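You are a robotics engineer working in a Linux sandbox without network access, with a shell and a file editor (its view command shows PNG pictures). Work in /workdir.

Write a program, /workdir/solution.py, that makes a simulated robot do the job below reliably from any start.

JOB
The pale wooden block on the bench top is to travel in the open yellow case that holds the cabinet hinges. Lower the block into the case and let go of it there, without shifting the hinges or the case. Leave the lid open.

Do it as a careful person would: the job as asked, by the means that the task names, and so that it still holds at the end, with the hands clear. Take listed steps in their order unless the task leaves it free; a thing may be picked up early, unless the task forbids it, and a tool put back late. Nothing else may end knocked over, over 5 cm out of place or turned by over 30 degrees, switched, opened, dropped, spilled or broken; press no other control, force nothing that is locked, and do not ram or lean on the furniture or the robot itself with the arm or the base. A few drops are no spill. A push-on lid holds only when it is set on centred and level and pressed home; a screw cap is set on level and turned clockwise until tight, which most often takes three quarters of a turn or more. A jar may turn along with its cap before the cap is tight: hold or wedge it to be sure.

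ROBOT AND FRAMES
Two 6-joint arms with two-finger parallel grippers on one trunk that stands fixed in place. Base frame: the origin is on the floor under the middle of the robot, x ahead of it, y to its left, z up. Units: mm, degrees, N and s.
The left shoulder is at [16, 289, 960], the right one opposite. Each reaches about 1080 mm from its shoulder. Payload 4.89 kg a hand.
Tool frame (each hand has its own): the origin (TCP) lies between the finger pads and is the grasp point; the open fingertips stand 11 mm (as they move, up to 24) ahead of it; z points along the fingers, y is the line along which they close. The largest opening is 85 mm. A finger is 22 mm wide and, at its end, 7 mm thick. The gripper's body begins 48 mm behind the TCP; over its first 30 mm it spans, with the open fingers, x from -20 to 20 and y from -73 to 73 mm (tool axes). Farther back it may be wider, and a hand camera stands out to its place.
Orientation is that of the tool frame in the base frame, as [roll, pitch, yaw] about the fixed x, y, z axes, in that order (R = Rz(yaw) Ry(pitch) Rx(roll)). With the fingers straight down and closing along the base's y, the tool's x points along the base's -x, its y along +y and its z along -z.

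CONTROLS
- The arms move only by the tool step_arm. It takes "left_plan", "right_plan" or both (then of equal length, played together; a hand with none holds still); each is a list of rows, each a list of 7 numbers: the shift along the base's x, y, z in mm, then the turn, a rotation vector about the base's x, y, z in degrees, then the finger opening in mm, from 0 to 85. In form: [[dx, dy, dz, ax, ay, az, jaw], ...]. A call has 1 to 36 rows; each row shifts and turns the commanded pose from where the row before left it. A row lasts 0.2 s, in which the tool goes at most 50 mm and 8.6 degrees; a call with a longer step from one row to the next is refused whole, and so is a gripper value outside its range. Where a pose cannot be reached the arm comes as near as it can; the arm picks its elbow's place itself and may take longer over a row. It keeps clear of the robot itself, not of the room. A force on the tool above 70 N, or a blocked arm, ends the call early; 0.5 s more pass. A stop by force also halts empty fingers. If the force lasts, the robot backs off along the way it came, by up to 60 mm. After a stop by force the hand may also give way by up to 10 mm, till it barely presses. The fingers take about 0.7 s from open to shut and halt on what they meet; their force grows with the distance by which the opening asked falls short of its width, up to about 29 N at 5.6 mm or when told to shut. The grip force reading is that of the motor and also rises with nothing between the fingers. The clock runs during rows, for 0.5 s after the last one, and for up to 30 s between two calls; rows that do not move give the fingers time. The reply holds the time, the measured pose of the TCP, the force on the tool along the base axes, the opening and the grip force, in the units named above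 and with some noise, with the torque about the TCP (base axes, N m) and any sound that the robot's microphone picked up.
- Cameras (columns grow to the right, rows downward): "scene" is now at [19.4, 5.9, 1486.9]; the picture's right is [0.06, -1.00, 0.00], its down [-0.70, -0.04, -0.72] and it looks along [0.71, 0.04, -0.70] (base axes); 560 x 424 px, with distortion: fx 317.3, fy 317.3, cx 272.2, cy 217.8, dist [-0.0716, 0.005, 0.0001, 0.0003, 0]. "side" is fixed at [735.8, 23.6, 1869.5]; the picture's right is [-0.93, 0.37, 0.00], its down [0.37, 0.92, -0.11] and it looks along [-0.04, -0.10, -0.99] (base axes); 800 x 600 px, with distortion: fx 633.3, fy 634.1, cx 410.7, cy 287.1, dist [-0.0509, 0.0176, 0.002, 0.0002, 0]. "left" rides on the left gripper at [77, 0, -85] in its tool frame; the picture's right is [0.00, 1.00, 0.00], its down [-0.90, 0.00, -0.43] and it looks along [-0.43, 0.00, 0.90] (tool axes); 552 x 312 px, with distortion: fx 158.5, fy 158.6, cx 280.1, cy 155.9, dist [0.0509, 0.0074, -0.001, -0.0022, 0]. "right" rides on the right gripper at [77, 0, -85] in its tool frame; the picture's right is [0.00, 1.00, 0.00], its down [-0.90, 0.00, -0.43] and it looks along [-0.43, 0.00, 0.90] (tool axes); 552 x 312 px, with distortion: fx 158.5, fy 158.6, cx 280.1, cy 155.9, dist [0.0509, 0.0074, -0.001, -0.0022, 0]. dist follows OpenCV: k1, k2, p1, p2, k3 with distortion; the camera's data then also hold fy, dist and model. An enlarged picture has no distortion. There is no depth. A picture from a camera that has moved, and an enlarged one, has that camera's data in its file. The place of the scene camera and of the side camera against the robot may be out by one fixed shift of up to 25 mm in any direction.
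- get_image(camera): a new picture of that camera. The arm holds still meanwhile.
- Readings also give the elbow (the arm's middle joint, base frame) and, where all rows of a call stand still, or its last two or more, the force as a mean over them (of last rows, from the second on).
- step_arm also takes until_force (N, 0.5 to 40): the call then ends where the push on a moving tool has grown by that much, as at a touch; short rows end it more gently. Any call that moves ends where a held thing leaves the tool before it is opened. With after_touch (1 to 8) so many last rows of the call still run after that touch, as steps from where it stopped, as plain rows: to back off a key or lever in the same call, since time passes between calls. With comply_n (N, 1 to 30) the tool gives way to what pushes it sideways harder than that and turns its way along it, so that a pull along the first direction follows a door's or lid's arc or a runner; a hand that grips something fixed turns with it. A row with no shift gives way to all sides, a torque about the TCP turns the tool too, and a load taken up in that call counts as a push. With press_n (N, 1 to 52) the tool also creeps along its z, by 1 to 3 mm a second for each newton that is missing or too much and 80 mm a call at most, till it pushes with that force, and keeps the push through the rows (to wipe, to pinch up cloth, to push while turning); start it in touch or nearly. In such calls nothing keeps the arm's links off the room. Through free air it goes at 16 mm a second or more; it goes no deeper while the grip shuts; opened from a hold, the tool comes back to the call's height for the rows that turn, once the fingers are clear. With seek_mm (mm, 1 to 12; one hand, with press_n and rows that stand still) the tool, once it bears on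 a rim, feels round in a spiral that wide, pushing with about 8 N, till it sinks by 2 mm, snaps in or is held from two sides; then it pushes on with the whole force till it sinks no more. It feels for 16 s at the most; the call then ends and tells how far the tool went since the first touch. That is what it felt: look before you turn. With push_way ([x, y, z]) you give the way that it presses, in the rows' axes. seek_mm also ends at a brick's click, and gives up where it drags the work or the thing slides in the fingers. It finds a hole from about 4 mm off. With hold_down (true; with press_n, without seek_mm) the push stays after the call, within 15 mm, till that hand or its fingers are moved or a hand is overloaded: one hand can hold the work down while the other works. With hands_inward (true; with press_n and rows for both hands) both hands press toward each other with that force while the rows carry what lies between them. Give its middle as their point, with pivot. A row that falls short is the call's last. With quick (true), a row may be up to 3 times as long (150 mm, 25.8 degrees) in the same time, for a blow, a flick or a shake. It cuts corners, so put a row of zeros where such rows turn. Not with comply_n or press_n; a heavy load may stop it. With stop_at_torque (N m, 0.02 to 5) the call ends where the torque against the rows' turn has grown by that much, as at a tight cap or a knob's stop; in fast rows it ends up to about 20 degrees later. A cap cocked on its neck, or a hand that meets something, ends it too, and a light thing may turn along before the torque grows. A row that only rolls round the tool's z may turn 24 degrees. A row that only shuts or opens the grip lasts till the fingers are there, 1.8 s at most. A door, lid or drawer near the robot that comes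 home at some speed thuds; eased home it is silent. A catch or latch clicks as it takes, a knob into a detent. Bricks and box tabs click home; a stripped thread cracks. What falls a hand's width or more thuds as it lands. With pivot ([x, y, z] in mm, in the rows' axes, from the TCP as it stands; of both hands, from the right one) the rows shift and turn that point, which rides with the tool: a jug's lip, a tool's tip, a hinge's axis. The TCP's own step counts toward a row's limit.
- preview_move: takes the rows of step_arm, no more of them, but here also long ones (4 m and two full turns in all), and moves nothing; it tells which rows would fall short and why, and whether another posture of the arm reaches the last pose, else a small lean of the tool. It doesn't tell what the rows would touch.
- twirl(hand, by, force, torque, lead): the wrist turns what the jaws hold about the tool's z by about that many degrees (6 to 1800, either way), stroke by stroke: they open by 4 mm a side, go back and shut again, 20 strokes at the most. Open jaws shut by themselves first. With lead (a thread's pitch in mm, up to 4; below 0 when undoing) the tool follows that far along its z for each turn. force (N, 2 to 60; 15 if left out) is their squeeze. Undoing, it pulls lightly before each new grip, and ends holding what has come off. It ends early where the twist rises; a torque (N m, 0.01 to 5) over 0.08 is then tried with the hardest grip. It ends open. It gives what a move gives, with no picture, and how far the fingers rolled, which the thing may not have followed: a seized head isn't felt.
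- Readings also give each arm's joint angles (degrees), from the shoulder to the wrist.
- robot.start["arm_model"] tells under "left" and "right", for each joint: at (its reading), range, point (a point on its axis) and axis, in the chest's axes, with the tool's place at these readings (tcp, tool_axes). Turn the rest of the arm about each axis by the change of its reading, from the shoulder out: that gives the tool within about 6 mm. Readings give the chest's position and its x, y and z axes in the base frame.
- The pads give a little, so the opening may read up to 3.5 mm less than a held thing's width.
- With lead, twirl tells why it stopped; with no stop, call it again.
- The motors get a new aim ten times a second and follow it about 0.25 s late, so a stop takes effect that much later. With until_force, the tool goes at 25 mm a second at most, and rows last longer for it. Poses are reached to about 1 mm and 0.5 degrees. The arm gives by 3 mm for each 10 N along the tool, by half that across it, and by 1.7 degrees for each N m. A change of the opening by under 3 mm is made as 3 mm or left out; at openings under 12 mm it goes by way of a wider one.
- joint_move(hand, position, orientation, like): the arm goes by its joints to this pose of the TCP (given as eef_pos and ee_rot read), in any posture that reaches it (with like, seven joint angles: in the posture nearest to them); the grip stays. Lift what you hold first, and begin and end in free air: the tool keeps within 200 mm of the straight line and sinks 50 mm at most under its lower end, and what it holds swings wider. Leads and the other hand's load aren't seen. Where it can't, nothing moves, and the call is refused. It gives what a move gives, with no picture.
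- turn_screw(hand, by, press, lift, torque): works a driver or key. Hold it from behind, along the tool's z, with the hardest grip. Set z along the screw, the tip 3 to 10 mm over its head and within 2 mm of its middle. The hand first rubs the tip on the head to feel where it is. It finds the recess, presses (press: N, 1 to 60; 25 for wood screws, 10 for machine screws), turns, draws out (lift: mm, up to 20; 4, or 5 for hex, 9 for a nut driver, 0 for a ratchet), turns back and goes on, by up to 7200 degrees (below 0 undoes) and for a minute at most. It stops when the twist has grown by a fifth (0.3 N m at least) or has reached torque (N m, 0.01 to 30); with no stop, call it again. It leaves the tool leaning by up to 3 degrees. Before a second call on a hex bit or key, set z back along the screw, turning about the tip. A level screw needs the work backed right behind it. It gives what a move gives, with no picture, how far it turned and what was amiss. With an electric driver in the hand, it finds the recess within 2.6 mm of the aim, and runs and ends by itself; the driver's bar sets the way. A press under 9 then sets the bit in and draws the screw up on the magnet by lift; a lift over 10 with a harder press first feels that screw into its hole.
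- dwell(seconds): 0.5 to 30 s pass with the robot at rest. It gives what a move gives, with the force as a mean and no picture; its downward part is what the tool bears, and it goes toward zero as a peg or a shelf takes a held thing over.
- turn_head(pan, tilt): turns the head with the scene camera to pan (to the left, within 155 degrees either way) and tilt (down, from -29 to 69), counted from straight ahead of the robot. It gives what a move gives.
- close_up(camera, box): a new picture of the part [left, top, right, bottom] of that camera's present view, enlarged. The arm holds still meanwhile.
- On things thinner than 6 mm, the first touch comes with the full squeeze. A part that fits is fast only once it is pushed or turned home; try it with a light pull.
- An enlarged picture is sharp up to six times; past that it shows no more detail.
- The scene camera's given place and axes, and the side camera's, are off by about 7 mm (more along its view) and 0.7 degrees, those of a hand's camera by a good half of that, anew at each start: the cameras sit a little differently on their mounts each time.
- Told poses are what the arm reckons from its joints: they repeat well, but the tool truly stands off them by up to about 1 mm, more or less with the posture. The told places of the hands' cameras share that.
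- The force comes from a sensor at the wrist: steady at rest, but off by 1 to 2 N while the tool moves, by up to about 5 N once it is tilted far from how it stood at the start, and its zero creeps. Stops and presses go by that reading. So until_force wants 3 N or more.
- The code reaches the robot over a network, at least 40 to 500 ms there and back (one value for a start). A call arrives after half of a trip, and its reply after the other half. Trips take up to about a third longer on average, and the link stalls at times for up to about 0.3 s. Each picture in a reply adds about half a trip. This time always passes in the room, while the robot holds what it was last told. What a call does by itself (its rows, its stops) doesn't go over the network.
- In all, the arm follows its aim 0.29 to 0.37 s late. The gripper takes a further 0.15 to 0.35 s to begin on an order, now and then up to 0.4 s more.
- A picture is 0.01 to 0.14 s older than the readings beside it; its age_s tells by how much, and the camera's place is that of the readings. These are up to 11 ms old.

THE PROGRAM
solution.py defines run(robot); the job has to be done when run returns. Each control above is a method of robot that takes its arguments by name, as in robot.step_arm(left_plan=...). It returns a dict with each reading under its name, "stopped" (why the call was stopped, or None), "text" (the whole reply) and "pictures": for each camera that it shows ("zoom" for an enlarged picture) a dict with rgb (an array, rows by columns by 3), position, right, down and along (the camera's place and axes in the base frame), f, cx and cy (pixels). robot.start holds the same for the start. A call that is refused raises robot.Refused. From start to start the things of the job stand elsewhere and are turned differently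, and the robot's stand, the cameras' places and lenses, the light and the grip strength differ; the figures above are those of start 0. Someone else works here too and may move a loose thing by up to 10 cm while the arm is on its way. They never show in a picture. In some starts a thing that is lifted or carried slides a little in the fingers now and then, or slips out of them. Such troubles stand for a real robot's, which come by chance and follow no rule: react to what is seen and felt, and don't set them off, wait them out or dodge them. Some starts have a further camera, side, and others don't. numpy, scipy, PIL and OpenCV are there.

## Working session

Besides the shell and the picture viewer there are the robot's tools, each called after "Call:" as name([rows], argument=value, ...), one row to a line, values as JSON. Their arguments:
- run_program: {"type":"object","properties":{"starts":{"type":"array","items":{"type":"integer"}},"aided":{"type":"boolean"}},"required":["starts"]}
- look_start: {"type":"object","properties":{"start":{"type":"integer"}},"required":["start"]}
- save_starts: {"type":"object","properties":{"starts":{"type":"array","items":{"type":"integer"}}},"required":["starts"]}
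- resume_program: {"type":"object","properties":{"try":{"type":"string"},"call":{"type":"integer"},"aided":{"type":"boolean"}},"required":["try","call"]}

Start 0 reads:
time_s: 0.0
left_eef_pos: [450.9, 147.2, 1226.5]
left_ee_rot: [180.0, 0.1, 180.0]
left_ft_force: [0.0, 0.0, 0.0]
left_torque: [0.0, 0.0, 0.0]
left_width: 85.1
left_gripper_force: 0.1
left_joint angles: [18.6, -3.5, 0.0, 81.1, 77.7, 90.0, 18.6]
left_elbow: [32.9, 422.0, 1384.2]
right_eef_pos: [433.2, -193.2, 1248.8]
right_ee_rot: [-180.0, 0.0, 179.9]
right_ft_force: [0.0, 0.0, 0.0]
right_torque: [0.0, 0.0, 0.0]
right_width: 85.1
right_gripper_force: 0.1
right_joint angles: [13.4, -8.2, 0.0, 81.8, 73.7, 90.0, 13.5]
right_elbow: [-0.0, -427.0, 1381.2]
chest position: [0.2, 0.2, 959.8]
chest axes: [[1.0, 0.0, 0.0], [0.0, 1.0, 0.0], [0.0, 0.0, 1.0]]
head pan, tilt: [3.2, 44.3]
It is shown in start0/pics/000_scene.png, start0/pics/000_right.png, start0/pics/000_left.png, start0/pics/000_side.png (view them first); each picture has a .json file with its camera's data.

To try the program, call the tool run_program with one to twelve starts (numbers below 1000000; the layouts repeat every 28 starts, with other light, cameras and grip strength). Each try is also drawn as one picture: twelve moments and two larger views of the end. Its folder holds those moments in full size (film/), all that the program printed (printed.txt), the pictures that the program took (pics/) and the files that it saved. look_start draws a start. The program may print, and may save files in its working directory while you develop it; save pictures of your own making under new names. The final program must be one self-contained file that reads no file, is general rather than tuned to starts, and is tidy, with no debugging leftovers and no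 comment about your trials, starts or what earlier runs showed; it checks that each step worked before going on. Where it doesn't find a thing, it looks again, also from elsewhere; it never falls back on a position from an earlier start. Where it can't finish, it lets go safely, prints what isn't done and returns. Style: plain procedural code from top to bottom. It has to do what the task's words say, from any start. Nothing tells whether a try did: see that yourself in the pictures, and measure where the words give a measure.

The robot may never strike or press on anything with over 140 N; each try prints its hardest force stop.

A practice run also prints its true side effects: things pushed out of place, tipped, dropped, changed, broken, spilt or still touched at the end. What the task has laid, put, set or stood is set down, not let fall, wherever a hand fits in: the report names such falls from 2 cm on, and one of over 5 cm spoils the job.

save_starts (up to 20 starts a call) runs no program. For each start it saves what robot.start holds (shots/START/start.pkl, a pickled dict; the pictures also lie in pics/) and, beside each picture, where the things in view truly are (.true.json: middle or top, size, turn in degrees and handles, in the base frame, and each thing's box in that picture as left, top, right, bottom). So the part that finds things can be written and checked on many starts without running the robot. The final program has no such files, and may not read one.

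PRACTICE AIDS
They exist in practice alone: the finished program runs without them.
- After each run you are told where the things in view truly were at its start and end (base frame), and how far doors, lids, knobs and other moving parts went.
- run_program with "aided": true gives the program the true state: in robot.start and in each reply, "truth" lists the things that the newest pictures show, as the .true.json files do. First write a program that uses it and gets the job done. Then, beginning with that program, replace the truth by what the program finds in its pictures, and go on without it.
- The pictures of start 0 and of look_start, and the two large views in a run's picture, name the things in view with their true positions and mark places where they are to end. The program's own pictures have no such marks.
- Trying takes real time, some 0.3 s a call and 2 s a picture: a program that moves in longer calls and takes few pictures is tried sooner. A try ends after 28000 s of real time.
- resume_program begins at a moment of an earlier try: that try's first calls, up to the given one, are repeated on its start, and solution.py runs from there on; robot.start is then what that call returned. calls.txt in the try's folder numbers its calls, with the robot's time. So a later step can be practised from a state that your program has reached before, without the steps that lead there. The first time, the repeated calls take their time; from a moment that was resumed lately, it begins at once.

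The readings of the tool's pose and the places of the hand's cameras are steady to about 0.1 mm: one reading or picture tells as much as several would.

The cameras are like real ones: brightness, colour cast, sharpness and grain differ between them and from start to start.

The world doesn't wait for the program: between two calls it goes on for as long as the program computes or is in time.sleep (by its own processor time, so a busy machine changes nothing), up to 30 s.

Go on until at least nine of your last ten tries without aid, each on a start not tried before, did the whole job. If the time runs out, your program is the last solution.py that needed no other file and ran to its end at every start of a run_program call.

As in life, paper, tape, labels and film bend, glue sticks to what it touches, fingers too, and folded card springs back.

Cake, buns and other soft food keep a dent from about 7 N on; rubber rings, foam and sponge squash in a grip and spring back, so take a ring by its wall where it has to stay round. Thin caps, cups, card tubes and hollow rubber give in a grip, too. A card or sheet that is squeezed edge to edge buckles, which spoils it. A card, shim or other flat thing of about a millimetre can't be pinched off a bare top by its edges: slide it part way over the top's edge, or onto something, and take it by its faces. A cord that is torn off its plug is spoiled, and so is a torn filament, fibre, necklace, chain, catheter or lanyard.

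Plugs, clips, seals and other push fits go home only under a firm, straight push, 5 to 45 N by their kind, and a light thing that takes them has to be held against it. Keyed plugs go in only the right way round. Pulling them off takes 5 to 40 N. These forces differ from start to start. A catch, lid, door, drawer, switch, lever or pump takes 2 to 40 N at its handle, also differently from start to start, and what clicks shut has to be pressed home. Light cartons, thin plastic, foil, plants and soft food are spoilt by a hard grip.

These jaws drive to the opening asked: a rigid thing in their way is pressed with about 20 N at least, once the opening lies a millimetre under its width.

```bash
cd /workdir; ls -laR . | head -50; cat start0/pics/*.json; nproc; python3 -c "import cv2, scipy, numpy; print(cv2.__version__, scipy.__version__, numpy.__version__)"
```

```text
.:
total 16
drwxr-xr-x  4 agent agent 4096 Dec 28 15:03 .
drwxr-xr-x 22 root  root  4096 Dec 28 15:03 ..
drwxr-xr-x  2 agent agent 4096 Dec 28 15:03 pics
drwxr-xr-x  3 agent agent 4096 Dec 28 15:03 start0

./pics:
total 8
drwxr-xr-x 2 agent agent 4096 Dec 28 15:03 .
drwxr-xr-x 4 agent agent 4096 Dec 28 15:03 ..

./start0:
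total 12
drwxr-xr-x 3 agent agent 4096 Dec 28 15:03 .
drwxr-xr-x 4 agent agent 4096 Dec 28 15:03 ..
drwxr-xr-x 2 agent agent 4096 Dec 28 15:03 pics

./start0/pics:
total 1444
drwxr-xr-x 2 agent agent   4096 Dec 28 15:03 .
drwxr-xr-x 3 agent agent   4096 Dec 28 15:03 ..
-rw-r--r-- 1 agent agent    268 Jan  1  1970 000_left.json
-rw-r--r-- 1 agent agent 208091 Jan  1  1970 000_left.png
-rw-r--r-- 1 agent agent    273 Jan  1  1970 000_right.json
-rw-r--r-- 1 agent agent 216726 Jan  1  1970 000_right.png
-rw-r--r-- 1 agent agent    270 Jan  1  1970 000_scene.json
-rw-r--r-- 1 agent agent 338277 Jan  1  1970 000_scene.png
-rw-r--r-- 1 agent agent    271 Jan  1  1970 000_side.json
-rw-r--r-- 1 agent agent 685183 Jan  1  1970 000_side.png
{"position": [374.5, 146.7, 1311.5], "right": [0.002, 1.0, 0.0002], "down": [0.902, -0.002, 0.4318], "along": [0.4318, -0.0006, -0.902], "f": 158.5, "cx": 280.1, "cy": 155.9, "fy": 158.6, "dist": [0.0509, 0.0074, -0.001, -0.0022, 0], "model": "radial", "age_s": 0.037}{"position": [356.3, -193.4, 1333.7], "right": [0.0031, 1.0, 0.0001], "down": [0.9025, -0.0029, 0.4306], "along": [0.4306, -0.0012, -0.9025], "f": 158.5, "cx": 280.1, "cy": 155.9, "fy": 158.6, "dist": [0.0509, 0.0074, -0.001, -0.0022, 0], "model": "radial", "age_s": 0.043}{"position": [19.4, 5.9, 1486.9], "right": [0.0563, -0.9984, 0.0], "down": [-0.6974, -0.0393, -0.7156], "along": [0.7145, 0.0403, -0.6985], "f": 317.3, "cx": 272.2, "cy": 217.8, "fy": 317.3, "dist": [-0.0716, 0.005, 0.0001, 0.0003, 0], "model": "radial", "age_s": 0.042}{"position": [735.8, 23.6, 1869.5], "right": [-0.9279, 0.3728, 0.0], "down": [0.3705, 0.9223, -0.1097], "along": [-0.0409, -0.1018, -0.994], "f": 633.3, "cx": 410.7, "cy": 287.1, "fy": 634.1, "dist": [-0.0509, 0.0176, 0.002, 0.0002, 0], "model": "radial",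 "age_s": 0.021}2
4.12.0 1.16.1 2.3.5
```

View /workdir/start0/pics/000_scene.png

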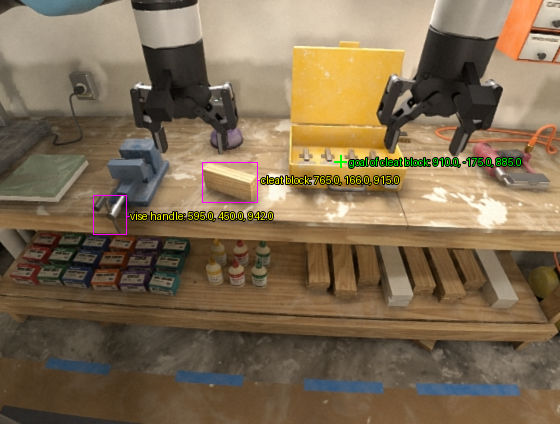

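View /workdir/start0/pics/000_right.png

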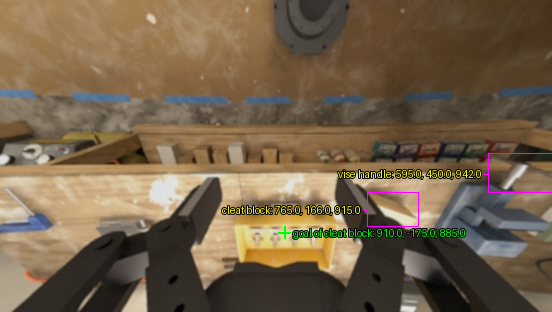

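View /workdir/start0/pics/000_left.png

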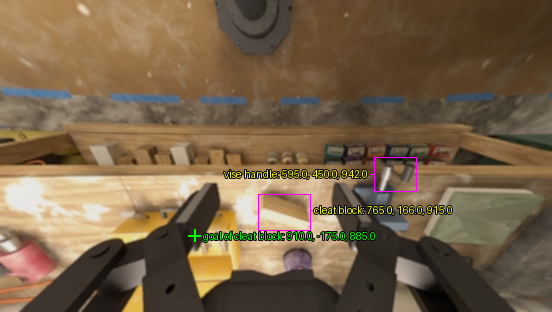

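View /workdir/start0/pics/000_side.png

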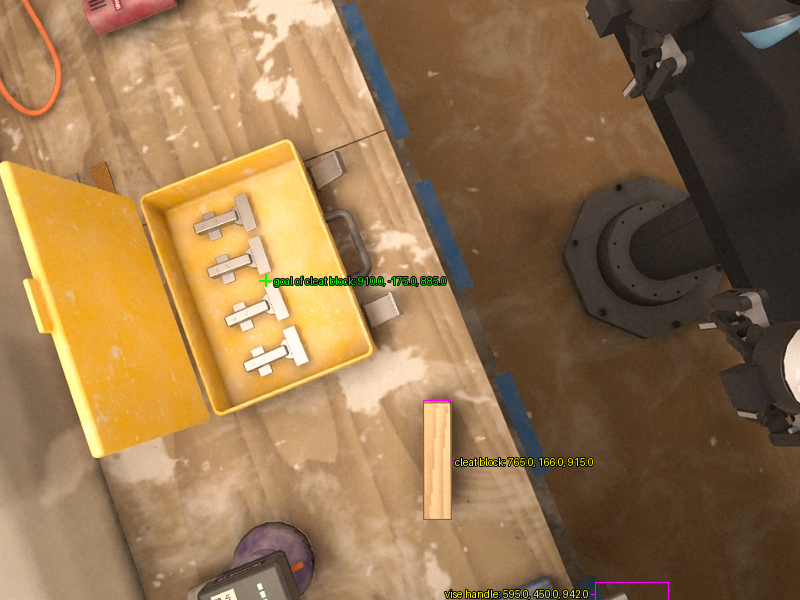

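Call:
save_starts(starts=[0,1,2,3,4,5,6,7,8,9,10,11,12,13,14,15,16,17,18,19])

```text
shots/0: start.pkl, pics/000_scene.true.json, pics/000_right.true.json, pics/000_left.true.json, pics/000_side.true.json
shots/1: start.pkl, pics/000_scene.true.json, pics/000_right.true.json, pics/000_left.true.json, pics/000_side.true.json
shots/2: start.pkl, pics/000_scene.true.json, pics/000_right.true.json, pics/000_left.true.json, pics/000_side.true.json
shots/3: start.pkl, pics/000_scene.true.json, pics/000_right.true.json, pics/000_left.true.json, pics/000_side.true.json
shots/4: start.pkl, pics/000_scene.true.json, pics/000_right.true.json, pics/000_left.true.json, pics/000_side.true.json
shots/5: start.pkl, pics/000_scene.true.json, pics/000_right.true.json, pics/000_left.true.json, pics/000_side.true.json
shots/6: start.pkl, pics/000_scene.true.json, pics/000_right.true.json, pics/000_left.true.json, pics/000_side.true.json
shots/7: start.pkl, pics/000_scene.true.json, pics/000_right.true.json, pics/000_left.true.json, pics/000_side.true.json
shots/8: start.pkl, pics/000_scene.true.json, pics/000_right.true.json, pics/000_left.true.json, pics/000_side.true.json
shots/9: start.pkl, pics/000_scene.true.json, pics/000_right.true.json, pics/000_left.true.json, pics/000_side.true.json
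shots/10: start.pkl, pics/000_scene.true.json, pics/000_right.true.json, pics/000_left.true.json, pics/000_side.true.json
shots/11: start.pkl, pics/000_scene.true.json, pics/000_right.true.json, pics/000_left.true.json, pics/000_side.true.json
shots/12: start.pkl, pics/000_scene.true.json, pics/000_right.true.json, pics/000_left.true.json, pics/000_side.true.json
shots/13: start.pkl, pics/000_scene.true.json, pics/000_right.true.json, pics/000_left.true.json, pics/000_side.true.json
shots/14: start.pkl, pics/000_scene.true.json, pics/000_right.true.json, pics/000_left.true.json, pics/000_side.true.json
shots/15: start.pkl, pics/000_scene.true.json, pics/000_right.true.json, pics/000_left.true.json, pics/000_side.true.json
shots/16: start.pkl, pics/000_scene.true.json, pics/000_right.true.json, pics/000_left.true.json, pics/000_side.true.json
shots/17: start.pkl, pics/000_scene.true.json, pics/000_right.true.json, pics/000_left.true.json, pics/000_side.true.json
shots/18: start.pkl, pics/000_scene.true.json, pics/000_right.true.json, pics/000_left.true.json, pics/000_side.true.json
shots/19: start.pkl, pics/000_scene.true.json, pics/000_right.true.json, pics/000_left.true.json, pics/000_side.true.json
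```

```bash
cd /workdir; ls -R . | head -60
```

```text
.:
pics
shots
start0

./pics:

./shots:
0
1
10
11
12
13
14
15
16
17
18
19
2
3
4
5
6
7
8
9

./shots/0:
pics
start.pkl

./shots/0/pics:
000_left.json
000_left.png
000_left.true.json
000_right.json
000_right.png
000_right.true.json
000_scene.json
000_scene.png
000_scene.true.json
000_side.json
000_side.png
000_side.true.json

./shots/1:
pics
start.pkl

./shots/1/pics:
000_left.json
000_left.png
000_left.true.json
000_right.json
000_right.png
000_right.true.json
000_scene.json
000_scene.png
```

```bash
cd /workdir; cat shots/0/pics/*.true.json; echo; python3 -c "
import pickle
d=pickle.load(open('shots/0/start.pkl','rb'))
for k,v in d.items():
    if k=='pictures':
        for c,p in v.items(): print(c,{a:(b if a!='rgb' else b.shape) for a,b in p.items()})
    else: print(k,repr(v))
"
```

```text
{"time_s": 0.0, "things": [{"name": "cleat block", "centre": [765.0, 166.0, 915.0], "size": [160.0, 38.0, 70.0], "yaw": 68.0, "tilt": 0, "foot_top_z": [880.0, 950.0], "box": [258, 194, 310, 230]}, {"name": "hinge case", "top": [910.0, -175.0, 885.0], "size": [316.0, 216.0], "yaw": -90.0}, {"name": "vise handle", "centre": [595.0, 450.0, 942.0], "handles": [[570.0, 450.0, 985.0]], "moves": "turns", "axis": [1.0, 0.0, 0.0], "pivot": [778.0, 450.0, 925.0], "now": 0.0, "shut_open": [0.0, 2700.0], "box": [374, 157, 416, 191]}]}{"time_s": 0.0, "things": [{"name": "cleat block", "centre": [765.0, 166.0, 915.0], "size": [160.0, 38.0, 70.0], "yaw": 68.0, "tilt": 0, "foot_top_z": [880.0, 950.0], "box": [367, 192, 418, 226]}, {"name": "hinge case", "top": [910.0, -175.0, 885.0], "size": [316.0, 216.0], "yaw": -90.0}, {"name": "vise handle", "centre": [595.0, 450.0, 942.0], "handles": [[570.0, 450.0, 985.0]], "moves": "turns", "axis":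 [1.0, 0.0, 0.0], "pivot": [778.0, 450.0, 925.0], "now": 0.0, "shut_open": [0.0, 2700.0], "box": [488, 153, 592, 192]}]}{"time_s": 0.0, "things": [{"name": "cleat block", "centre": [765.0, 166.0, 915.0], "size": [160.0, 38.0, 70.0], "yaw": 68.0, "tilt": 0, "foot_top_z": [880.0, 950.0], "box": [202, 162, 257, 202]}, {"name": "hinge case", "top": [910.0, -175.0, 885.0], "size": [316.0, 216.0], "yaw": -90.0}, {"name": "vise handle", "centre": [595.0, 450.0, 942.0], "handles": [[570.0, 450.0, 985.0]], "moves": "turns", "axis": [1.0, 0.0, 0.0], "pivot": [778.0, 450.0, 925.0], "now": 0.0, "shut_open": [0.0, 2700.0], "box": [93, 195, 126, 234]}]}{"time_s": 0.0, "things": [{"name": "cleat block", "centre": [765.0, 166.0, 915.0], "size": [160.0, 38.0, 70.0], "yaw": 68.0, "tilt": 0, "foot_top_z": [880.0, 950.0], "box": [423, 400, 451, 519]}, {"name": "hinge case", "top": [910.0, -175.0, 885.0], "size": [316.0, 216.0], "yaw": -90.0}, {"name": "vise handle", "centre": [595.0, 450.0, 942.0], "handles": [[570.0, 450.0, 985.0]], "moves": "turns", "axis": [1.0, 0.0, 0.0], "pivot": [778.0, 450.0, 925.0], "now": 0.0, "shut_open": [0.0, 2700.0], "box": [595, 582, 668, 607]}]}
stopped None
text 'time_s: 0.0\nleft_eef_pos: [450.9, 147.2, 1226.5]\nleft_ee_rot: [180.0, 0.1, 180.0]\nleft_ft_force: [0.0, 0.0, 0.0]\nleft_torque: [0.0, 0.0, 0.0]\nleft_width: 85.1\nleft_gripper_force: 0.1\nleft_joint angles: [18.6, -3.5, 0.0, 81.1, 77.7, 90.0, 18.6]\nleft_elbow: [32.9, 422.0, 1384.2]\nright_eef_pos: [433.2, -193.2, 1248.8]\nright_ee_rot: [-180.0, 0.0, 179.9]\nright_ft_force: [0.0, 0.0, 0.0]\nright_torque: [0.0, 0.0, 0.0]\nright_width: 85.1\nright_gripper_force: 0.1\nright_joint angles: [13.4, -8.2, 0.0, 81.8, 73.7, 90.0, 13.5]\nright_elbow: [-0.0, -427.0, 1381.2]\nchest position: [0.2, 0.2, 959.8]\nchest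 axes: [[1.0, 0.0, 0.0], [0.0, 1.0, 0.0], [0.0, 0.0, 1.0]]\nhead pan, tilt: [3.2, 44.3]'
time_s 0.0
left_eef_pos [450.9, 147.2, 1226.5]
left_ee_rot [180.0, 0.1, 180.0]
left_ft_force [0.0, 0.0, 0.0]
left_torque [0.0, 0.0, 0.0]
left_width 85.1
left_gripper_force 0.1
left_joint angles [18.6, -3.5, 0.0, 81.1, 77.7, 90.0, 18.6]
left_elbow [32.9, 422.0, 1384.2]
right_eef_pos [433.2, -193.2, 1248.8]
right_ee_rot [-180.0, 0.0, 179.9]
right_ft_force [0.0, 0.0, 0.0]
right_torque [0.0, 0.0, 0.0]
right_width 85.1
right_gripper_force 0.1
right_joint angles [13.4, -8.2, 0.0, 81.8, 73.7, 90.0, 13.5]
right_elbow [-0.0, -427.0, 1381.2]
chest position [0.2, 0.2, 959.8]
chest axes [[1.0, 0.0, 0.0], [0.0, 1.0, 0.0], [0.0, 0.0, 1.0]]
head pan, tilt [3.2, 44.3]
scene {'position': array([  19.4,    5.9, 1486.9]), 'right': array([ 0.0563, -0.9984,  0.    ]), 'down': array([-0.6974, -0.0393, -0.7156]), 'along': array([ 0.7145,  0.0403, -0.6985]), 'f': 317.3, 'cx': 272.2, 'cy': 217.8, 'fy': 317.3, 'dist': array([-0.0716,  0.005 ,  0.0001,  0.0003,  0.    ]), 'model': 'radial', 'age_s': 0.042, 'rgb': (424, 560, 3)}
right {'position': array([ 356.3, -193.4, 1333.7]), 'right': array([3.1e-03, 1.0e+00, 1.0e-04]), 'down': array([ 0.9025, -0.0029,  0.4306]), 'along': array([ 0.4306, -0.0012, -0.9025]), 'f': 158.5, 'cx': 280.1, 'cy': 155.9, 'fy': 158.6, 'dist': array([ 0.0509,  0.0074, -0.001 , -0.0022,  0.    ]), 'model': 'radial', 'age_s': 0.043, 'rgb': (312, 552, 3)}
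left {'position': array([ 374.5,  146.7, 1311.5]), 'right': array([2.e-03, 1.e+00, 2.e-04]), 'down': array([ 0.902 , -0.002 ,  0.4318]), 'along': array([ 4.318e-01, -6.000e-04, -9.020e-01]), 'f': 158.5, 'cx': 280.1, 'cy': 155.9, 'fy': 158.6, 'dist': array([ 0.0509,  0.0074, -0.001 , -0.0022,  0.    ]), 'model': 'radial', 'age_s': 0.037, 'rgb': (312, 552, 3)}
side {'position': array([ 735.8,   23.6, 1869.5]), 'right': array([-0.9279,  0.3728,  0.    ]), 'down': array([ 0.3705,  0.9223, -0.1097]), 'along': array([-0.0409, -0.1018, -0.994 ]), 'f': 633.3, 'cx': 410.7, 'cy': 287.1, 'fy': 634.1, 'dist': array([-0.0509,  0.0176,  0.002 ,  0.0002,  0.    ]), 'model': 'radial', 'age_s': 0.021, 'rgb': (600, 800, 3)}
arm_model {'left': {'at': [18.59, -3.48, 0.0, 81.08, 77.67, 90.0, 18.56], 'range': [[-170.0, 170.0], [-95.0, 112.0], [0.0, 0.0], [2.0, 164.0], [-66.0, 273.0], [-170.0, 170.0], [-175.0, 175.0]], 'point': [[60.0, 420.0, 0.0], [16.0, 289.2, 0.0], [16.0, 289.2, 0.0], [33.4, 421.6, 424.2], [396.3, 299.5, 508.3], [355.8, 179.2, 508.3], [450.7, 147.3, 408.5]], 'axis': [[0.0, 0.0, -1.0], [0.3187, 0.9478, 0.0], [0.0, 0.0, 0.0], [0.3187, 0.9478, 0.0], [-0.3187, -0.9478, 0.0], [0.9478, -0.3187, 0.001], [-0.001, 0.0003, 1.0]], 'slides': [False, False, False, False, False, False, False], 'tcp': [450.8, 147.2, 266.4], 'tool_axes': [[-1.0, 0.0004, -0.001], [0.0004, 1.0, -0.0003], [0.001, -0.0003, -1.0]]}, 'right': {'at': [13.4, -8.18, 0.0, 81.85, 73.65, 90.02, 13.49], 'range': [[-170.0, 170.0], [-95.0, 112.0], [0.0, 0.0], [2.0, 164.0], [-66.0, 273.0], [-170.0, 170.0], [-175.0, 175.0]], 'point': [[60.0, -420.0, 0.0], [28.0, -285.8, 0.0], [28.0, -285.8, 0.0], [-0.4, -427.2, 420.7], [365.5, -340.0, 530.9], [336.1, -216.5, 530.9], [433.3, -193.3, 430.8]], 'axis': [[0.0, 0.0, 1.0], [-0.2318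, 0.9728, 0.0], [0.0, 0.0, 0.0], [-0.2318, 0.9728, 0.0], [0.2318, -0.9728, 0.0], [-0.9728, -0.2318, 0.0004], [-0.0003, -0.0004, -1.0]], 'slides': [False, False, False, False, False, False, False], 'tcp': [433.3, -193.4, 288.8], 'tool_axes': [[-1.0, 0.0014, 0.0003], [0.0014, 1.0, -0.0004], [-0.0003, -0.0004, -1.0]]}}
```

```bash
cd /workdir; python3 -c "
import pickle,json
for s in range(20):
    d=pickle.load(open(f'shots/{s}/start.pkl','rb'))
    print(s,d['left_eef_pos'],d['right_eef_pos'],list(d['pictures']),d['pictures']['scene']['position'],d.get('head pan, tilt'), d.get('chest position'))
    t=json.load(open(f'shots/{s}/pics/000_scene.true.json'))
    print('   ',t)
"
```

```text
0 [450.9, 147.2, 1226.5] [433.2, -193.2, 1248.8] ['scene', 'right', 'left', 'side'] [  19.4    5.9 1486.9] [3.2, 44.3] [0.2, 0.2, 959.8]
    {'time_s': 0.0, 'things': [{'name': 'cleat block', 'centre': [765.0, 166.0, 915.0], 'size': [160.0, 38.0, 70.0], 'yaw': 68.0, 'tilt': 0, 'foot_top_z': [880.0, 950.0], 'box': [202, 162, 257, 202]}, {'name': 'hinge case', 'top': [910.0, -175.0, 885.0], 'size': [316.0, 216.0], 'yaw': -90.0}, {'name': 'vise handle', 'centre': [595.0, 450.0, 942.0], 'handles': [[570.0, 450.0, 985.0]], 'moves': 'turns', 'axis': [1.0, 0.0, 0.0], 'pivot': [778.0, 450.0, 925.0], 'now': 0.0, 'shut_open': [0.0, 2700.0], 'box': [93, 195, 126, 234]}]}
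1 [371.7, 111.3, 1266.6] [484.7, -280.6, 1190.4] ['scene', 'right', 'left', 'side'] [  19.4  -25.8 1491.7] [-13.8, 41.7] [-0.1, -0.0, 960.2]
    {'time_s': 0.0, 'things': [{'name': 'cleat block', 'centre': [697.0, 85.0, 915.0], 'size': [160.0, 38.0, 70.0], 'yaw': 5.0, 'tilt': 0, 'foot_top_z': [880.0, 950.0], 'box': [178, 194, 199, 243]}, {'name': 'hinge case', 'top': [812.0, -200.0, 885.0], 'size': [316.0, 216.0], 'yaw': -90.0}, {'name': 'hinge case right latch', 'centre': [656.0, -313.0, 930.0], 'handles': [[644.0, -313.0, 937.0]], 'moves': 'turns', 'axis': [0.0, -1.0, 0.0], 'pivot': [700.0, -313.0, 920.0], 'now': 60.0, 'shut_open': [0.0, 60.0], 'box': [300, 200, 317, 206]}, {'name': 'hinge case left latch', 'centre': [656.0, -87.0, 930.0], 'handles': [[644.0, -87.0, 937.0]], 'moves': 'turns', 'axis': [0.0, -1.0, 0.0], 'pivot': [700.0, -87.0, 920.0], 'now': 60.0, 'shut_open': [0.0, 60.0], 'box': [234, 210, 248, 217]}, {'name': 'hinge case', 'centre': [789.0, -200.0, 922.0], 'size': [340.0, 287.0, 85.0], 'yaw': -90.0, 'tilt': 0, 'foot_top_z': [880.0, 965.0], 'box': [216, 153, 322, 219]}]}
2 [440.1, 178.1, 1239.2] [481.1, -287.2, 1195.1] ['scene', 'right', 'left', 'side'] [  31.9   10.2 1512.7] [4.9, 31.1] [-0.1, -0.2, 960.0]
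    {'time_s': 0.0, 'things': [{'name': 'cleat block', 'centre': [868.0, 290.0, 915.0], 'size': [160.0, 38.0, 70.0], 'yaw': 154.0, 'tilt': 0, 'foot_top_z': [880.0, 950.0], 'box': [193, 220, 233, 258]}, {'name': 'hinge case', 'top': [796.0, -250.0, 885.0], 'size': [316.0, 216.0], 'yaw': -90.0}, {'name': 'hinge case right latch', 'centre': [640.0, -363.0, 930.0], 'handles': [[628.0, -363.0, 937.0]], 'moves': 'turns', 'axis': [0.0, -1.0, 0.0], 'pivot': [684.0, -363.0, 920.0], 'now': 60.0, 'shut_open': [0.0, 60.0], 'box': [413, 288, 437, 297]}, {'name': 'hinge case left latch', 'centre': [640.0, -137.0, 930.0], 'handles': [[628.0, -137.0, 937.0]], 'moves': 'turns', 'axis': [0.0, -1.0, 0.0], 'pivot': [684.0, -137.0, 920.0], 'now': 60.0, 'shut_open': [0.0, 60.0], 'box': [335, 283, 353, 293]}, {'name': 'vise handle', 'centre': [545.0, 450.0, 942.0], 'handles': [[520.0, 450.0, 985.0]], 'moves': 'turns', 'axis': [1.0, 0.0, 0.0], 'pivot': [728.0, 450.0, 925.0], 'now': 0.0, 'shut_open': [0.0, 2700.0], 'box': [107, 277, 141, 316]}, {'name': 'hinge case', 'centre': [773.0, -250.0, 922.0], 'size': [340.0, 287.0, 85.0], 'yaw': -90.0, 'tilt': 0, 'foot_top_z': [880.0, 965.0], 'box': [318, 224, 444, 300]}]}
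3 [492.8, 266.8, 1182.6] [462.7, -105.7, 1191.3] ['scene', 'right', 'left', 'side'] [  29.9    6.2 1506.9] [3.0, 34.0] [0.0, -0.2, 959.9]
    {'time_s': 0.0, 'things': [{'name': 'cleat block', 'centre': [924.0, 355.0, 915.0], 'size': [160.0, 38.0, 70.0], 'yaw': 104.0, 'tilt': 0, 'foot_top_z': [880.0, 950.0], 'box': [176, 196, 221, 221]}, {'name': 'hinge case', 'top': [960.0, -33.0, 885.0], 'size': [316.0, 216.0], 'yaw': -90.0}, {'name': 'vise handle', 'centre': [645.0, 550.0, 942.0], 'handles': [[620.0, 550.0, 985.0]], 'moves': 'turns', 'axis': [1.0, 0.0, 0.0], 'pivot': [828.0, 550.0, 925.0], 'now': 0.0, 'shut_open': [0.0, 2700.0], 'box': [98, 234, 129, 267]}, {'name': 'hinge case right latch', 'centre': [804.0, -146.0, 930.0], 'handles': [[792.0, -146.0, 937.0]], 'moves': 'turns', 'axis': [0.0, -1.0, 0.0], 'pivot': [848.0, -146.0, 920.0], 'now': 60.0, 'shut_open': [0.0, 60.0], 'box': [326, 223, 340, 229]}, {'name': 'hinge case left latch', 'centre': [804.0, 80.0, 930.0], 'handles': [[792.0, 80.0, 937.0]], 'moves': 'turns', 'axis': [0.0, -1.0, 0.0], 'pivot': [848.0, 80.0, 920.0], 'now': 60.0, 'shut_open': [0.0, 60.0], 'box': [261, 222, 273, 227]}]}
4 [532.2, 282.1, 1211.3] [441.8, -172.1, 1249.8] ['scene', 'right', 'left', 'side'] [  28.7    9.4 1504.4] [4.7, 35.2] [-0.1, -0.2, 960.0]
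    {'time_s': 0.0, 'things': [{'name': 'cleat block', 'centre': [736.0, 294.0, 915.0], 'size': [160.0, 38.0, 70.0], 'yaw': -56.0, 'tilt': 0, 'foot_top_z': [880.0, 950.0], 'box': [160, 213, 220, 255]}, {'name': 'hinge case', 'top': [860.0, -11.0, 885.0], 'size': [316.0, 216.0], 'yaw': -90.0}, {'name': 'hinge case left latch', 'centre': [704.0, 102.0, 930.0], 'handles': [[692.0, 102.0, 937.0]], 'moves': 'turns', 'axis': [0.0, -1.0, 0.0], 'pivot': [748.0, 102.0, 920.0], 'now': 60.0, 'shut_open': [0.0, 60.0], 'box': [248, 237, 265, 244]}, {'name': 'vise handle', 'centre': [545.0, 550.0, 942.0], 'handles': [[520.0, 550.0, 985.0]], 'moves': 'turns', 'axis': [1.0, 0.0, 0.0], 'pivot': [728.0, 550.0, 925.0], 'now': 0.0, 'shut_open': [0.0, 2700.0], 'box': [46, 250, 89, 291]}, {'name': 'vise jaw', 'centre': [678.0, 550.0, 953.0], 'moves': 'slides', 'axis': [1.0, 0.0, 0.0], 'now': 0.0, 'shut_open': [0.0, 45.0], 'box': [72, 212, 115, 256]}, {'name': 'hinge case right latch', 'centre': [704.0, -124.0, 930.0], 'handles': [[692.0, -124.0, 937.0]], 'moves': 'turns', 'axis': [0.0, -1.0, 0.0], 'pivot': [748.0, -124.0, 920.0], 'now': 60.0, 'shut_open': [0.0, 60.0], 'box': [332, 242, 349, 249]}]}
5 [360.8, 626.2, 1283.1] [447.8, -157.2, 1219.6] ['scene', 'right', 'left', 'side'] [  34.9   23.2 1530. ] [10.9, 23.0] [0.1, 0.0, 960.0]
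    {'time_s': 0.0, 'things': [{'name': 'cleat block', 'centre': [933.0, 255.0, 915.0], 'size': [160.0, 38.0, 70.0], 'yaw': -136.0, 'tilt': 0, 'foot_top_z': [880.0, 950.0], 'box': [236, 254, 268, 292]}, {'name': 'hinge case', 'top': [960.0, -110.0, 885.0], 'size': [316.0, 216.0], 'yaw': -90.0}]}
6 [361.6, 140.0, 1278.2] [441.6, -172.4, 1242.4] ['scene', 'right', 'left', 'side'] [  26.     1.8 1498.1] [0.9, 38.4] [-0.0, -0.0, 960.0]
    {'time_s': 0.0, 'things': [{'name': 'cleat block', 'centre': [915.0, 323.0, 915.0], 'size': [160.0, 38.0, 70.0], 'yaw': 87.0, 'tilt': 0, 'foot_top_z': [880.0, 950.0], 'box': [163, 178, 211, 201]}, {'name': 'hinge case', 'top': [910.0, -77.0, 885.0], 'size': [316.0, 216.0], 'yaw': -90.0}, {'name': 'hinge case right latch', 'centre': [754.0, -190.0, 930.0], 'handles': [[742.0, -190.0, 937.0]], 'moves': 'turns', 'axis': [0.0, -1.0, 0.0], 'pivot': [798.0, -190.0, 920.0], 'now': 60.0, 'shut_open': [0.0, 60.0], 'box': [330, 211, 346, 216]}]}
7 [514.1, 221.4, 1185.1] [356.8, -152.4, 1274.9] ['scene', 'right', 'left', 'side'] [  34.8  -20.  1526.5] [-9.4, 24.6] [-0.1, -0.1, 960.2]
    {'time_s': 0.0, 'things': [{'name': 'cleat block', 'centre': [882.0, 267.0, 915.0], 'size': [160.0, 38.0, 70.0], 'yaw': 83.0, 'tilt': 0, 'foot_top_z': [880.0, 950.0], 'box': [132, 262, 181, 285]}, {'name': 'hinge case', 'top': [874.0, -250.0, 885.0], 'size': [316.0, 216.0], 'yaw': -90.0}, {'name': 'vise handle', 'centre': [595.0, 450.0, 942.0], 'handles': [[570.0, 450.0, 985.0]], 'moves': 'turns', 'axis': [1.0, 0.0, 0.0], 'pivot': [778.0, 450.0, 925.0], 'now': 0.0, 'shut_open': [0.0, 2700.0], 'box': [47, 316, 84, 357]}, {'name': 'vise jaw', 'centre': [728.0, 450.0, 953.0], 'moves': 'slides', 'axis': [1.0, 0.0, 0.0], 'now': 0.0, 'shut_open': [0.0, 45.0], 'box': [63, 280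, 105, 324]}]}
8 [506.5, 240.8, 1225.1] [362.4, -137.6, 1260.5] ['scene', 'right', 'left', 'side'] [  27.8   10.3 1502.8] [5.2, 36.0] [0.1, -0.1, 960.0]
    {'time_s': 0.0, 'things': [{'name': 'cleat block', 'centre': [783.0, 254.0, 915.0], 'size': [160.0, 38.0, 70.0], 'yaw': -142.0, 'tilt': 0, 'foot_top_z': [880.0, 950.0], 'box': [205, 201, 238, 245]}, {'name': 'hinge case', 'top': [910.0, -38.0, 885.0], 'size': [316.0, 216.0], 'yaw': -90.0}, {'name': 'vise handle', 'centre': [595.0, 500.0, 942.0], 'handles': [[570.0, 500.0, 985.0]], 'moves': 'turns', 'axis': [1.0, 0.0, 0.0], 'pivot': [778.0, 500.0, 925.0], 'now': 0.0, 'shut_open': [0.0, 2700.0], 'box': [106, 235, 137, 271]}, {'name': 'hinge case left latch', 'centre': [754.0, 75.0, 930.0], 'handles': [[742.0, 75.0, 937.0]], 'moves': 'turns', 'axis': [0.0, -1.0, 0.0], 'pivot': [798.0, 75.0, 920.0], 'now': 60.0, 'shut_open': [0.0, 60.0], 'box': [268, 224, 282, 230]}, {'name': 'vise jaw', 'centre': [728.0, 500.0, 953.0], 'moves': 'slides', 'axis': [1.0, 0.0, 0.0], 'now': 0.0, 'shut_open': [0.0, 45.0], 'box': [122, 202, 158, 241]}]}
9 [480.3, 288.0, 1230.9] [509.2, -235.9, 1183.6] ['scene', 'right', 'left', 'side'] [  26.8   -9.2 1500.4] [-4.6, 37.2] [0.2, -0.0, 959.9]
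    {'time_s': 0.0, 'things': [{'name': 'cleat block', 'centre': [763.0, 401.0, 915.0], 'size': [160.0, 38.0, 70.0], 'yaw': 163.0, 'tilt': 0, 'foot_top_z': [880.0, 950.0], 'box': [113, 206, 155, 251]}, {'name': 'hinge case', 'top': [805.0, -150.0, 885.0], 'size': [316.0, 216.0], 'yaw': -90.0}, {'name': 'hinge case right latch', 'centre': [649.0, -263.0, 930.0], 'handles': [[637.0, -263.0, 937.0]], 'moves': 'turns', 'axis': [0.0, -1.0, 0.0], 'pivot': [693.0, -263.0, 920.0], 'now': 60.0, 'shut_open': [0.0, 60.0], 'box': [324, 230, 340, 237]}, {'name': 'hinge case left latch', 'centre': [649.0, -37.0, 930.0], 'handles': [[637.0, -37.0, 937.0]], 'moves': 'turns', 'axis': [0.0, -1.0, 0.0], 'pivot': [693.0, -37.0, 920.0], 'now': 60.0, 'shut_open': [0.0, 60.0], 'box': [256, 235, 268, 242]}, {'name': 'vise handle', 'centre': [545.0, 550.0, 942.0], 'handles': [[520.0, 550.0, 985.0]], 'moves': 'turns', 'axis': [1.0, 0.0, 0.0], 'pivot': [728.0, 550.0, 925.0], 'now': 0.0, 'shut_open': [0.0, 2700.0], 'box': [37, 256, 76, 292]}, {'name': 'hinge case', 'centre': [782.0, -150.0, 922.0], 'size': [340.0, 287.0, 85.0], 'yaw': -90.0, 'tilt': 0, 'foot_top_z': [880.0, 965.0], 'box': [243, 182, 347, 244]}, {'name': 'vise jaw', 'centre': [678.0, 550.0, 953.0], 'moves': 'slides', 'axis': [1.0, 0.0, 0.0], 'now': 0.0, 'shut_open': [0.0, 45.0], 'box': [57, 222, 97, 262]}, {'name': 'cabinet hinge', 'centre': [833.0, -262.0, 895.0], 'size': [45.0, 92.0, 20.0], 'yaw': -92.0, 'tilt': 0, 'foot_top_z': [885.0, 905.0], 'box': [311, 201, 328, 219]}, {'name': 'cabinet hinge', 'centre': [836.0, -190.0, 895.0], 'size': [45.0, 92.0, 20.0], 'yaw': -91.0, 'tilt': 0, 'foot_top_z': [885.0, 905.0], 'box': [293, 202, 309, 220]}]}
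10 [443.5, 167.7, 1220.2] [503.2, -246.3, 1201.0] ['scene', 'right', 'left', 'side'] [  18.9    1.9 1485.8] [1.0, 44.9] [0.1, 0.0, 960.1]
    {'time_s': 0.0, 'things': [{'name': 'cleat block', 'centre': [683.0, 361.0, 915.0], 'size': [160.0, 38.0, 70.0], 'yaw': -108.0, 'tilt': 0, 'foot_top_z': [880.0, 950.0], 'box': [135, 174, 191, 210]}, {'name': 'hinge case', 'top': [858.0, -150.0, 885.0], 'size': [316.0, 216.0], 'yaw': -90.0}, {'name': 'hinge case right latch', 'centre': [702.0, -263.0, 930.0], 'handles': [[690.0, -263.0, 937.0]], 'moves': 'turns', 'axis': [0.0, -1.0, 0.0], 'pivot': [746.0, -263.0, 920.0], 'now': 60.0, 'shut_open': [0.0, 60.0], 'box': [361, 186, 381, 192]}, {'name': 'hinge case left latch', 'centre': [702.0, -37.0, 930.0], 'handles': [[690.0, -37.0, 937.0]], 'moves': 'turns', 'axis': [0.0, -1.0, 0.0], 'pivot': [746.0, -37.0, 920.0], 'now': 60.0, 'shut_open': [0.0, 60.0], 'box': [287, 184, 301, 190]}]}
11 [410.3, 238.1, 1274.1] [373.5, -104.9, 1257.3] ['scene', 'right', 'left', 'side'] [  30.    12.2 1508.2] [6.0, 33.3] [0.1, 0.1, 960.0]
    {'time_s': 0.0, 'things': [{'name': 'cleat block', 'centre': [729.0, 226.0, 915.0], 'size': [160.0, 38.0, 70.0], 'yaw': 50.0, 'tilt': 0, 'foot_top_z': [880.0, 950.0], 'box': [200, 224, 245, 272]}, {'name': 'hinge case', 'top': [910.0, -69.0, 885.0], 'size': [316.0, 216.0], 'yaw': -90.0}, {'name': 'vise handle', 'centre': [595.0, 450.0, 942.0], 'handles': [[570.0, 450.0, 985.0]], 'moves': 'turns', 'axis': [1.0, 0.0, 0.0], 'pivot': [778.0, 450.0, 925.0], 'now': 0.0, 'shut_open': [0.0, 2700.0], 'box': [110, 250, 142, 288]}]}
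12 [533.0, 173.6, 1185.8] [443.1, -168.4, 1240.2] ['scene', 'right', 'left', 'side'] [  23.2   -5.3 1493. ] [-2.8, 41.0] [-0.1, 0.1, 960.1]
    {'time_s': 0.0, 'things': [{'name': 'cleat block', 'centre': [836.0, 282.0, 915.0], 'size': [160.0, 38.0, 70.0], 'yaw': 131.0, 'tilt': 0, 'foot_top_z': [880.0, 950.0], 'box': [151, 177, 199, 214]}, {'name': 'hinge case', 'top': [837.0, -200.0, 885.0], 'size': [316.0, 216.0], 'yaw': -90.0}, {'name': 'hinge case left latch', 'centre': [681.0, -87.0, 930.0], 'handles': [[669.0, -87.0, 937.0]], 'moves': 'turns', 'axis': [0.0, -1.0, 0.0], 'pivot': [725.0, -87.0, 920.0], 'now': 60.0, 'shut_open': [0.0, 60.0], 'box': [274, 211, 288, 217]}, {'name': 'vise handle', 'centre': [595.0, 500.0, 942.0], 'handles': [[570.0, 500.0, 985.0]], 'moves': 'turns', 'axis': [1.0, 0.0, 0.0], 'pivot': [778.0, 500.0, 925.0], 'now': 0.0, 'shut_open': [0.0, 2700.0], 'box': [67, 224, 99, 258]}, {'name': 'hinge case right latch', 'centre': [681.0, -313.0, 930.0], 'handles': [[669.0, -313.0, 937.0]], 'moves': 'turns', 'axis': [0.0, -1.0, 0.0], 'pivot': [725.0, -313.0, 920.0], 'now': 60.0, 'shut_open': [0.0, 60.0], 'box': [341, 208, 359, 214]}, {'name': 'vise jaw', 'centre': [728.0, 500.0, 953.0], 'moves': 'slides', 'axis': [1.0, 0.0, 0.0], 'now': 0.0, 'shut_open': [0.0, 45.0], 'box': [81, 191, 119, 230]}]}
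13 [368.3, 122.5, 1271.0] [428.0, -203.5, 1244.6] ['scene', 'right', 'left', 'side'] [  33.2   22.7 1522.4] [10.8, 26.5] [-0.0, 0.0, 959.8]
    {'time_s': 0.0, 'things': [{'name': 'cleat block', 'centre': [793.0, 164.0, 915.0], 'size': [160.0, 38.0, 70.0], 'yaw': 69.0, 'tilt': 0, 'foot_top_z': [880.0, 950.0], 'box': [247, 261, 298, 303]}, {'name': 'hinge case', 'top': [910.0, -102.0, 885.0], 'size': [316.0, 216.0], 'yaw': -90.0}]}
14 [365.4, 129.6, 1275.0] [449.5, -154.2, 1221.2] ['scene', 'right', 'left', 'side'] [  19.1   -2.9 1486.1] [-1.6, 44.7] [0.0, -0.0, 960.0]
    {'time_s': 0.0, 'things': [{'name': 'cleat block', 'centre': [658.0, 179.0, 915.0], 'size': [160.0, 38.0, 70.0], 'yaw': 163.0, 'tilt': 0, 'foot_top_z': [880.0, 950.0], 'box': [189, 176, 225, 227]}, {'name': 'hinge case', 'top': [860.0, -78.0, 885.0], 'size': [316.0, 216.0], 'yaw': -90.0}, {'name': 'hinge case right latch', 'centre': [704.0, -191.0, 930.0], 'handles': [[692.0, -191.0, 937.0]], 'moves': 'turns', 'axis': [0.0, -1.0, 0.0], 'pivot': [748.0, -191.0, 920.0], 'now': 60.0, 'shut_open': [0.0, 60.0], 'box': [318, 182, 335, 188]}, {'name': 'hinge case left latch', 'centre': [704.0, 35.0, 930.0], 'handles': [[692.0, 35.0, 937.0]], 'moves': 'turns', 'axis': [0.0, -1.0, 0.0], 'pivot': [748.0, 35.0, 920.0], 'now': 60.0, 'shut_open': [0.0, 60.0], 'box': [249, 183, 263, 189]}]}
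15 [380.7, 75.7, 1284.6] [521.3, -385.2, 1240.7] ['scene', 'right', 'left', 'side'] [  28.4  -32.8 1514.7] [-16.0, 30.2] [-0.0, 0.0, 960.2]
    {'time_s': 0.0, 'things': [{'name': 'cleat block', 'centre': [702.0, 61.0, 915.0], 'size': [160.0, 38.0, 70.0], 'yaw': -51.0, 'tilt': 0, 'foot_top_z': [880.0, 950.0], 'box': [158, 254, 208, 301]}, {'name': 'hinge case', 'top': [811.0, -250.0, 885.0], 'size': [316.0, 216.0], 'yaw': -90.0}, {'name': 'hinge case right latch', 'centre': [655.0, -363.0, 930.0], 'handles': [[643.0, -363.0, 937.0]], 'moves': 'turns', 'axis': [0.0, -1.0, 0.0], 'pivot': [699.0, -363.0, 920.0], 'now': 60.0, 'shut_open': [0.0, 60.0], 'box': [304, 255, 321, 262]}, {'name': 'hinge case left latch', 'centre': [655.0, -137.0, 930.0], 'handles': [[643.0, -137.0, 937.0]], 'moves': 'turns', 'axis': [0.0, -1.0, 0.0], 'pivot': [699.0, -137.0, 920.0], 'now': 60.0, 'shut_open': [0.0, 60.0], 'box': [240, 267, 255, 275]}]}
16 [423.7, 213.3, 1260.1] [443.9, -166.3, 1223.4] ['scene', 'right', 'left', 'side'] [  29.3    4.4 1505. ] [2.2, 34.9] [-0.1, -0.1, 960.0]
    {'time_s': 0.0, 'things': [{'name': 'cleat block', 'centre': [874.0, 286.0, 915.0], 'size': [160.0, 38.0, 70.0], 'yaw': 49.0, 'tilt': 0, 'foot_top_z': [880.0, 950.0], 'box': [169, 194, 209, 233]}, {'name': 'hinge case', 'top': [910.0, -142.0, 885.0], 'size': [316.0, 216.0], 'yaw': -90.0}, {'name': 'vise handle', 'centre': [595.0, 450.0, 942.0], 'handles': [[570.0, 450.0, 985.0]], 'moves': 'turns', 'axis': [1.0, 0.0, 0.0], 'pivot': [778.0, 450.0, 925.0], 'now': 0.0, 'shut_open': [0.0, 2700.0], 'box': [83, 247, 117, 286]}, {'name': 'hinge case right latch', 'centre': [754.0, -255.0, 930.0], 'handles': [[742.0, -255.0, 937.0]], 'moves': 'turns', 'axis': [0.0, -1.0, 0.0], 'pivot': [798.0, -255.0, 920.0], 'now': 60.0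, 'shut_open': [0.0, 60.0], 'box': [350, 233, 368, 238]}, {'name': 'hinge case left latch', 'centre': [754.0, -29.0, 930.0], 'handles': [[742.0, -29.0, 937.0]], 'moves': 'turns', 'axis': [0.0, -1.0, 0.0], 'pivot': [798.0, -29.0, 920.0], 'now': 60.0, 'shut_open': [0.0, 60.0], 'box': [276, 231, 290, 236]}]}
17 [522.9, 201.2, 1192.6] [440.5, -175.9, 1235.1] ['scene', 'right', 'left', 'side'] [  31.8   16.5 1514.7] [7.9, 30.2] [0.1, -0.0, 959.9]
    {'time_s': 0.0, 'things': [{'name': 'cleat block', 'centre': [1025.0, 243.0, 915.0], 'size': [160.0, 38.0, 70.0], 'yaw': 10.0, 'tilt': 0, 'foot_top_z': [880.0, 950.0], 'box': [240, 198, 253, 236]}, {'name': 'hinge case', 'top': [960.0, -37.0, 885.0], 'size': [316.0, 216.0], 'yaw': -90.0}, {'name': 'hinge case left latch', 'centre': [804.0, 76.0, 930.0], 'handles': [[792.0, 76.0, 937.0]], 'moves': 'turns', 'axis': [0.0, -1.0, 0.0], 'pivot': [848.0, 76.0, 920.0], 'now': 60.0, 'shut_open': [0.0, 60.0], 'box': [280, 249, 294, 255]}, {'name': 'vise handle', 'centre': [645.0, 550.0, 942.0], 'handles': [[620.0, 550.0, 985.0]], 'moves': 'turns', 'axis': [1.0, 0.0, 0.0], 'pivot': [828.0, 550.0, 925.0], 'now': 0.0, 'shut_open': [0.0, 2700.0], 'box': [93, 252, 127, 291]}]}
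18 [490.3, 271.9, 1209.8] [441.2, -172.6, 1257.5] ['scene', 'right', 'left', 'side'] [  33.2   19.8 1520.4] [9.4, 27.4] [-0.0, 0.0, 960.1]
    {'time_s': 0.0, 'things': [{'name': 'cleat block', 'centre': [855.0, 372.0, 915.0], 'size': [160.0, 38.0, 70.0], 'yaw': -81.0, 'tilt': 0, 'foot_top_z': [880.0, 950.0], 'box': [194, 241, 237, 261]}, {'name': 'hinge case', 'top': [910.0, -72.0, 885.0], 'size': [316.0, 216.0], 'yaw': -90.0}, {'name': 'vise handle', 'centre': [595.0, 550.0, 942.0], 'handles': [[570.0, 550.0, 985.0]], 'moves': 'turns', 'axis': [1.0, 0.0, 0.0], 'pivot': [778.0, 550.0, 925.0], 'now': 0.0, 'shut_open': [0.0, 2700.0], 'box': [120, 271, 151, 304]}, {'name': 'vise jaw', 'centre': [728.0, 550.0, 953.0], 'moves': 'slides', 'axis': [1.0, 0.0, 0.0], 'now': 0.0, 'shut_open': [0.0, 45.0], 'box': [141, 242, 173, 278]}, {'name': 'hinge case left latch', 'centre': [754.0, 41.0, 930.0], 'handles': [[742.0, 41.0, 937.0]], 'moves': 'turns', 'axis': [0.0, -1.0, 0.0], 'pivot': [798.0, 41.0, 920.0], 'now': 60.0, 'shut_open': [0.0, 60.0], 'box': [294, 270, 305, 276]}]}
19 [461.9, 108.6, 1222.2] [412.4, -233.9, 1275.7] ['scene', 'right', 'left', 'side'] [  14.3   12.  1480.2] [6.9, 48.0] [0.0, -0.2, 960.0]
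    {'time_s': 0.0, 'things': [{'name': 'cleat block', 'centre': [723.0, 306.0, 915.0], 'size': [160.0, 38.0, 70.0], 'yaw': -37.0, 'tilt': 0, 'foot_top_z': [880.0, 950.0], 'box': [179, 135, 232, 181]}, {'name': 'hinge case', 'top': [802.0, -250.0, 885.0], 'size': [316.0, 216.0], 'yaw': -90.0}, {'name': 'hinge case left latch', 'centre': [646.0, -137.0, 930.0], 'handles': [[634.0, -137.0, 937.0]], 'moves': 'turns', 'axis': [0.0, -1.0, 0.0], 'pivot': [690.0, -137.0, 920.0], 'now': 60.0, 'shut_open': [0.0, 60.0], 'box': [349, 179, 368, 186]}, {'name': 'hinge case right latch', 'centre': [646.0, -363.0, 930.0], 'handles': [[634.0, -363.0, 937.0]], 'moves': 'turns', 'axis': [0.0, -1.0, 0.0], 'pivot': [690.0, -363.0, 920.0], 'now': 60.0, 'shut_open': [0.0, 60.0], 'box': [431, 186, 456, 194]}]}
```

Call:
save_starts(starts=[20,21,22,23,24,25,26,27,28,29,30,31,32,33,34,35,36,37,38,39])

```text
shots/20: start.pkl, pics/000_scene.true.json, pics/000_right.true.json, pics/000_left.true.json, pics/000_side.true.json
shots/21: start.pkl, pics/000_scene.true.json, pics/000_right.true.json, pics/000_left.true.json, pics/000_side.true.json
shots/22: start.pkl, pics/000_scene.true.json, pics/000_right.true.json, pics/000_left.true.json, pics/000_side.true.json
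shots/23: start.pkl, pics/000_scene.true.json, pics/000_right.true.json, pics/000_left.true.json, pics/000_side.true.json
shots/24: start.pkl, pics/000_scene.true.json, pics/000_right.true.json, pics/000_left.true.json, pics/000_side.true.json
shots/25: start.pkl, pics/000_scene.true.json, pics/000_right.true.json, pics/000_left.true.json, pics/000_side.true.json
shots/26: start.pkl, pics/000_scene.true.json, pics/000_right.true.json, pics/000_left.true.json, pics/000_side.true.json
shots/27: start.pkl, pics/000_scene.true.json, pics/000_right.true.json, pics/000_left.true.json, pics/000_side.true.json
shots/28: start.pkl, pics/000_scene.true.json, pics/000_right.true.json, pics/000_left.true.json, pics/000_side.true.json
shots/29: start.pkl, pics/000_scene.true.json, pics/000_right.true.json, pics/000_left.true.json, pics/000_side.true.json
shots/30: start.pkl, pics/000_scene.true.json, pics/000_right.true.json, pics/000_left.true.json, pics/000_side.true.json
shots/31: start.pkl, pics/000_scene.true.json, pics/000_right.true.json, pics/000_left.true.json, pics/000_side.true.json
shots/32: start.pkl, pics/000_scene.true.json, pics/000_right.true.json, pics/000_left.true.json, pics/000_side.true.json
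shots/33: start.pkl, pics/000_scene.true.json, pics/000_right.true.json, pics/000_left.true.json, pics/000_side.true.json
shots/34: start.pkl, pics/000_scene.true.json, pics/000_right.true.json, pics/000_left.true.json, pics/000_side.true.json
shots/35: start.pkl, pics/000_scene.true.json, pics/000_right.true.json, pics/000_left.true.json, pics/000_side.true.json
shots/36: start.pkl, pics/000_scene.true.json, pics/000_right.true.json, pics/000_left.true.json, pics/000_side.true.json
shots/37: start.pkl, pics/000_scene.true.json, pics/000_right.true.json, pics/000_left.true.json, pics/000_side.true.json
shots/38: start.pkl, pics/000_scene.true.json, pics/000_right.true.json, pics/000_left.true.json, pics/000_side.true.json
shots/39: start.pkl, pics/000_scene.true.json, pics/000_right.true.json, pics/000_left.true.json, pics/000_side.true.json
```

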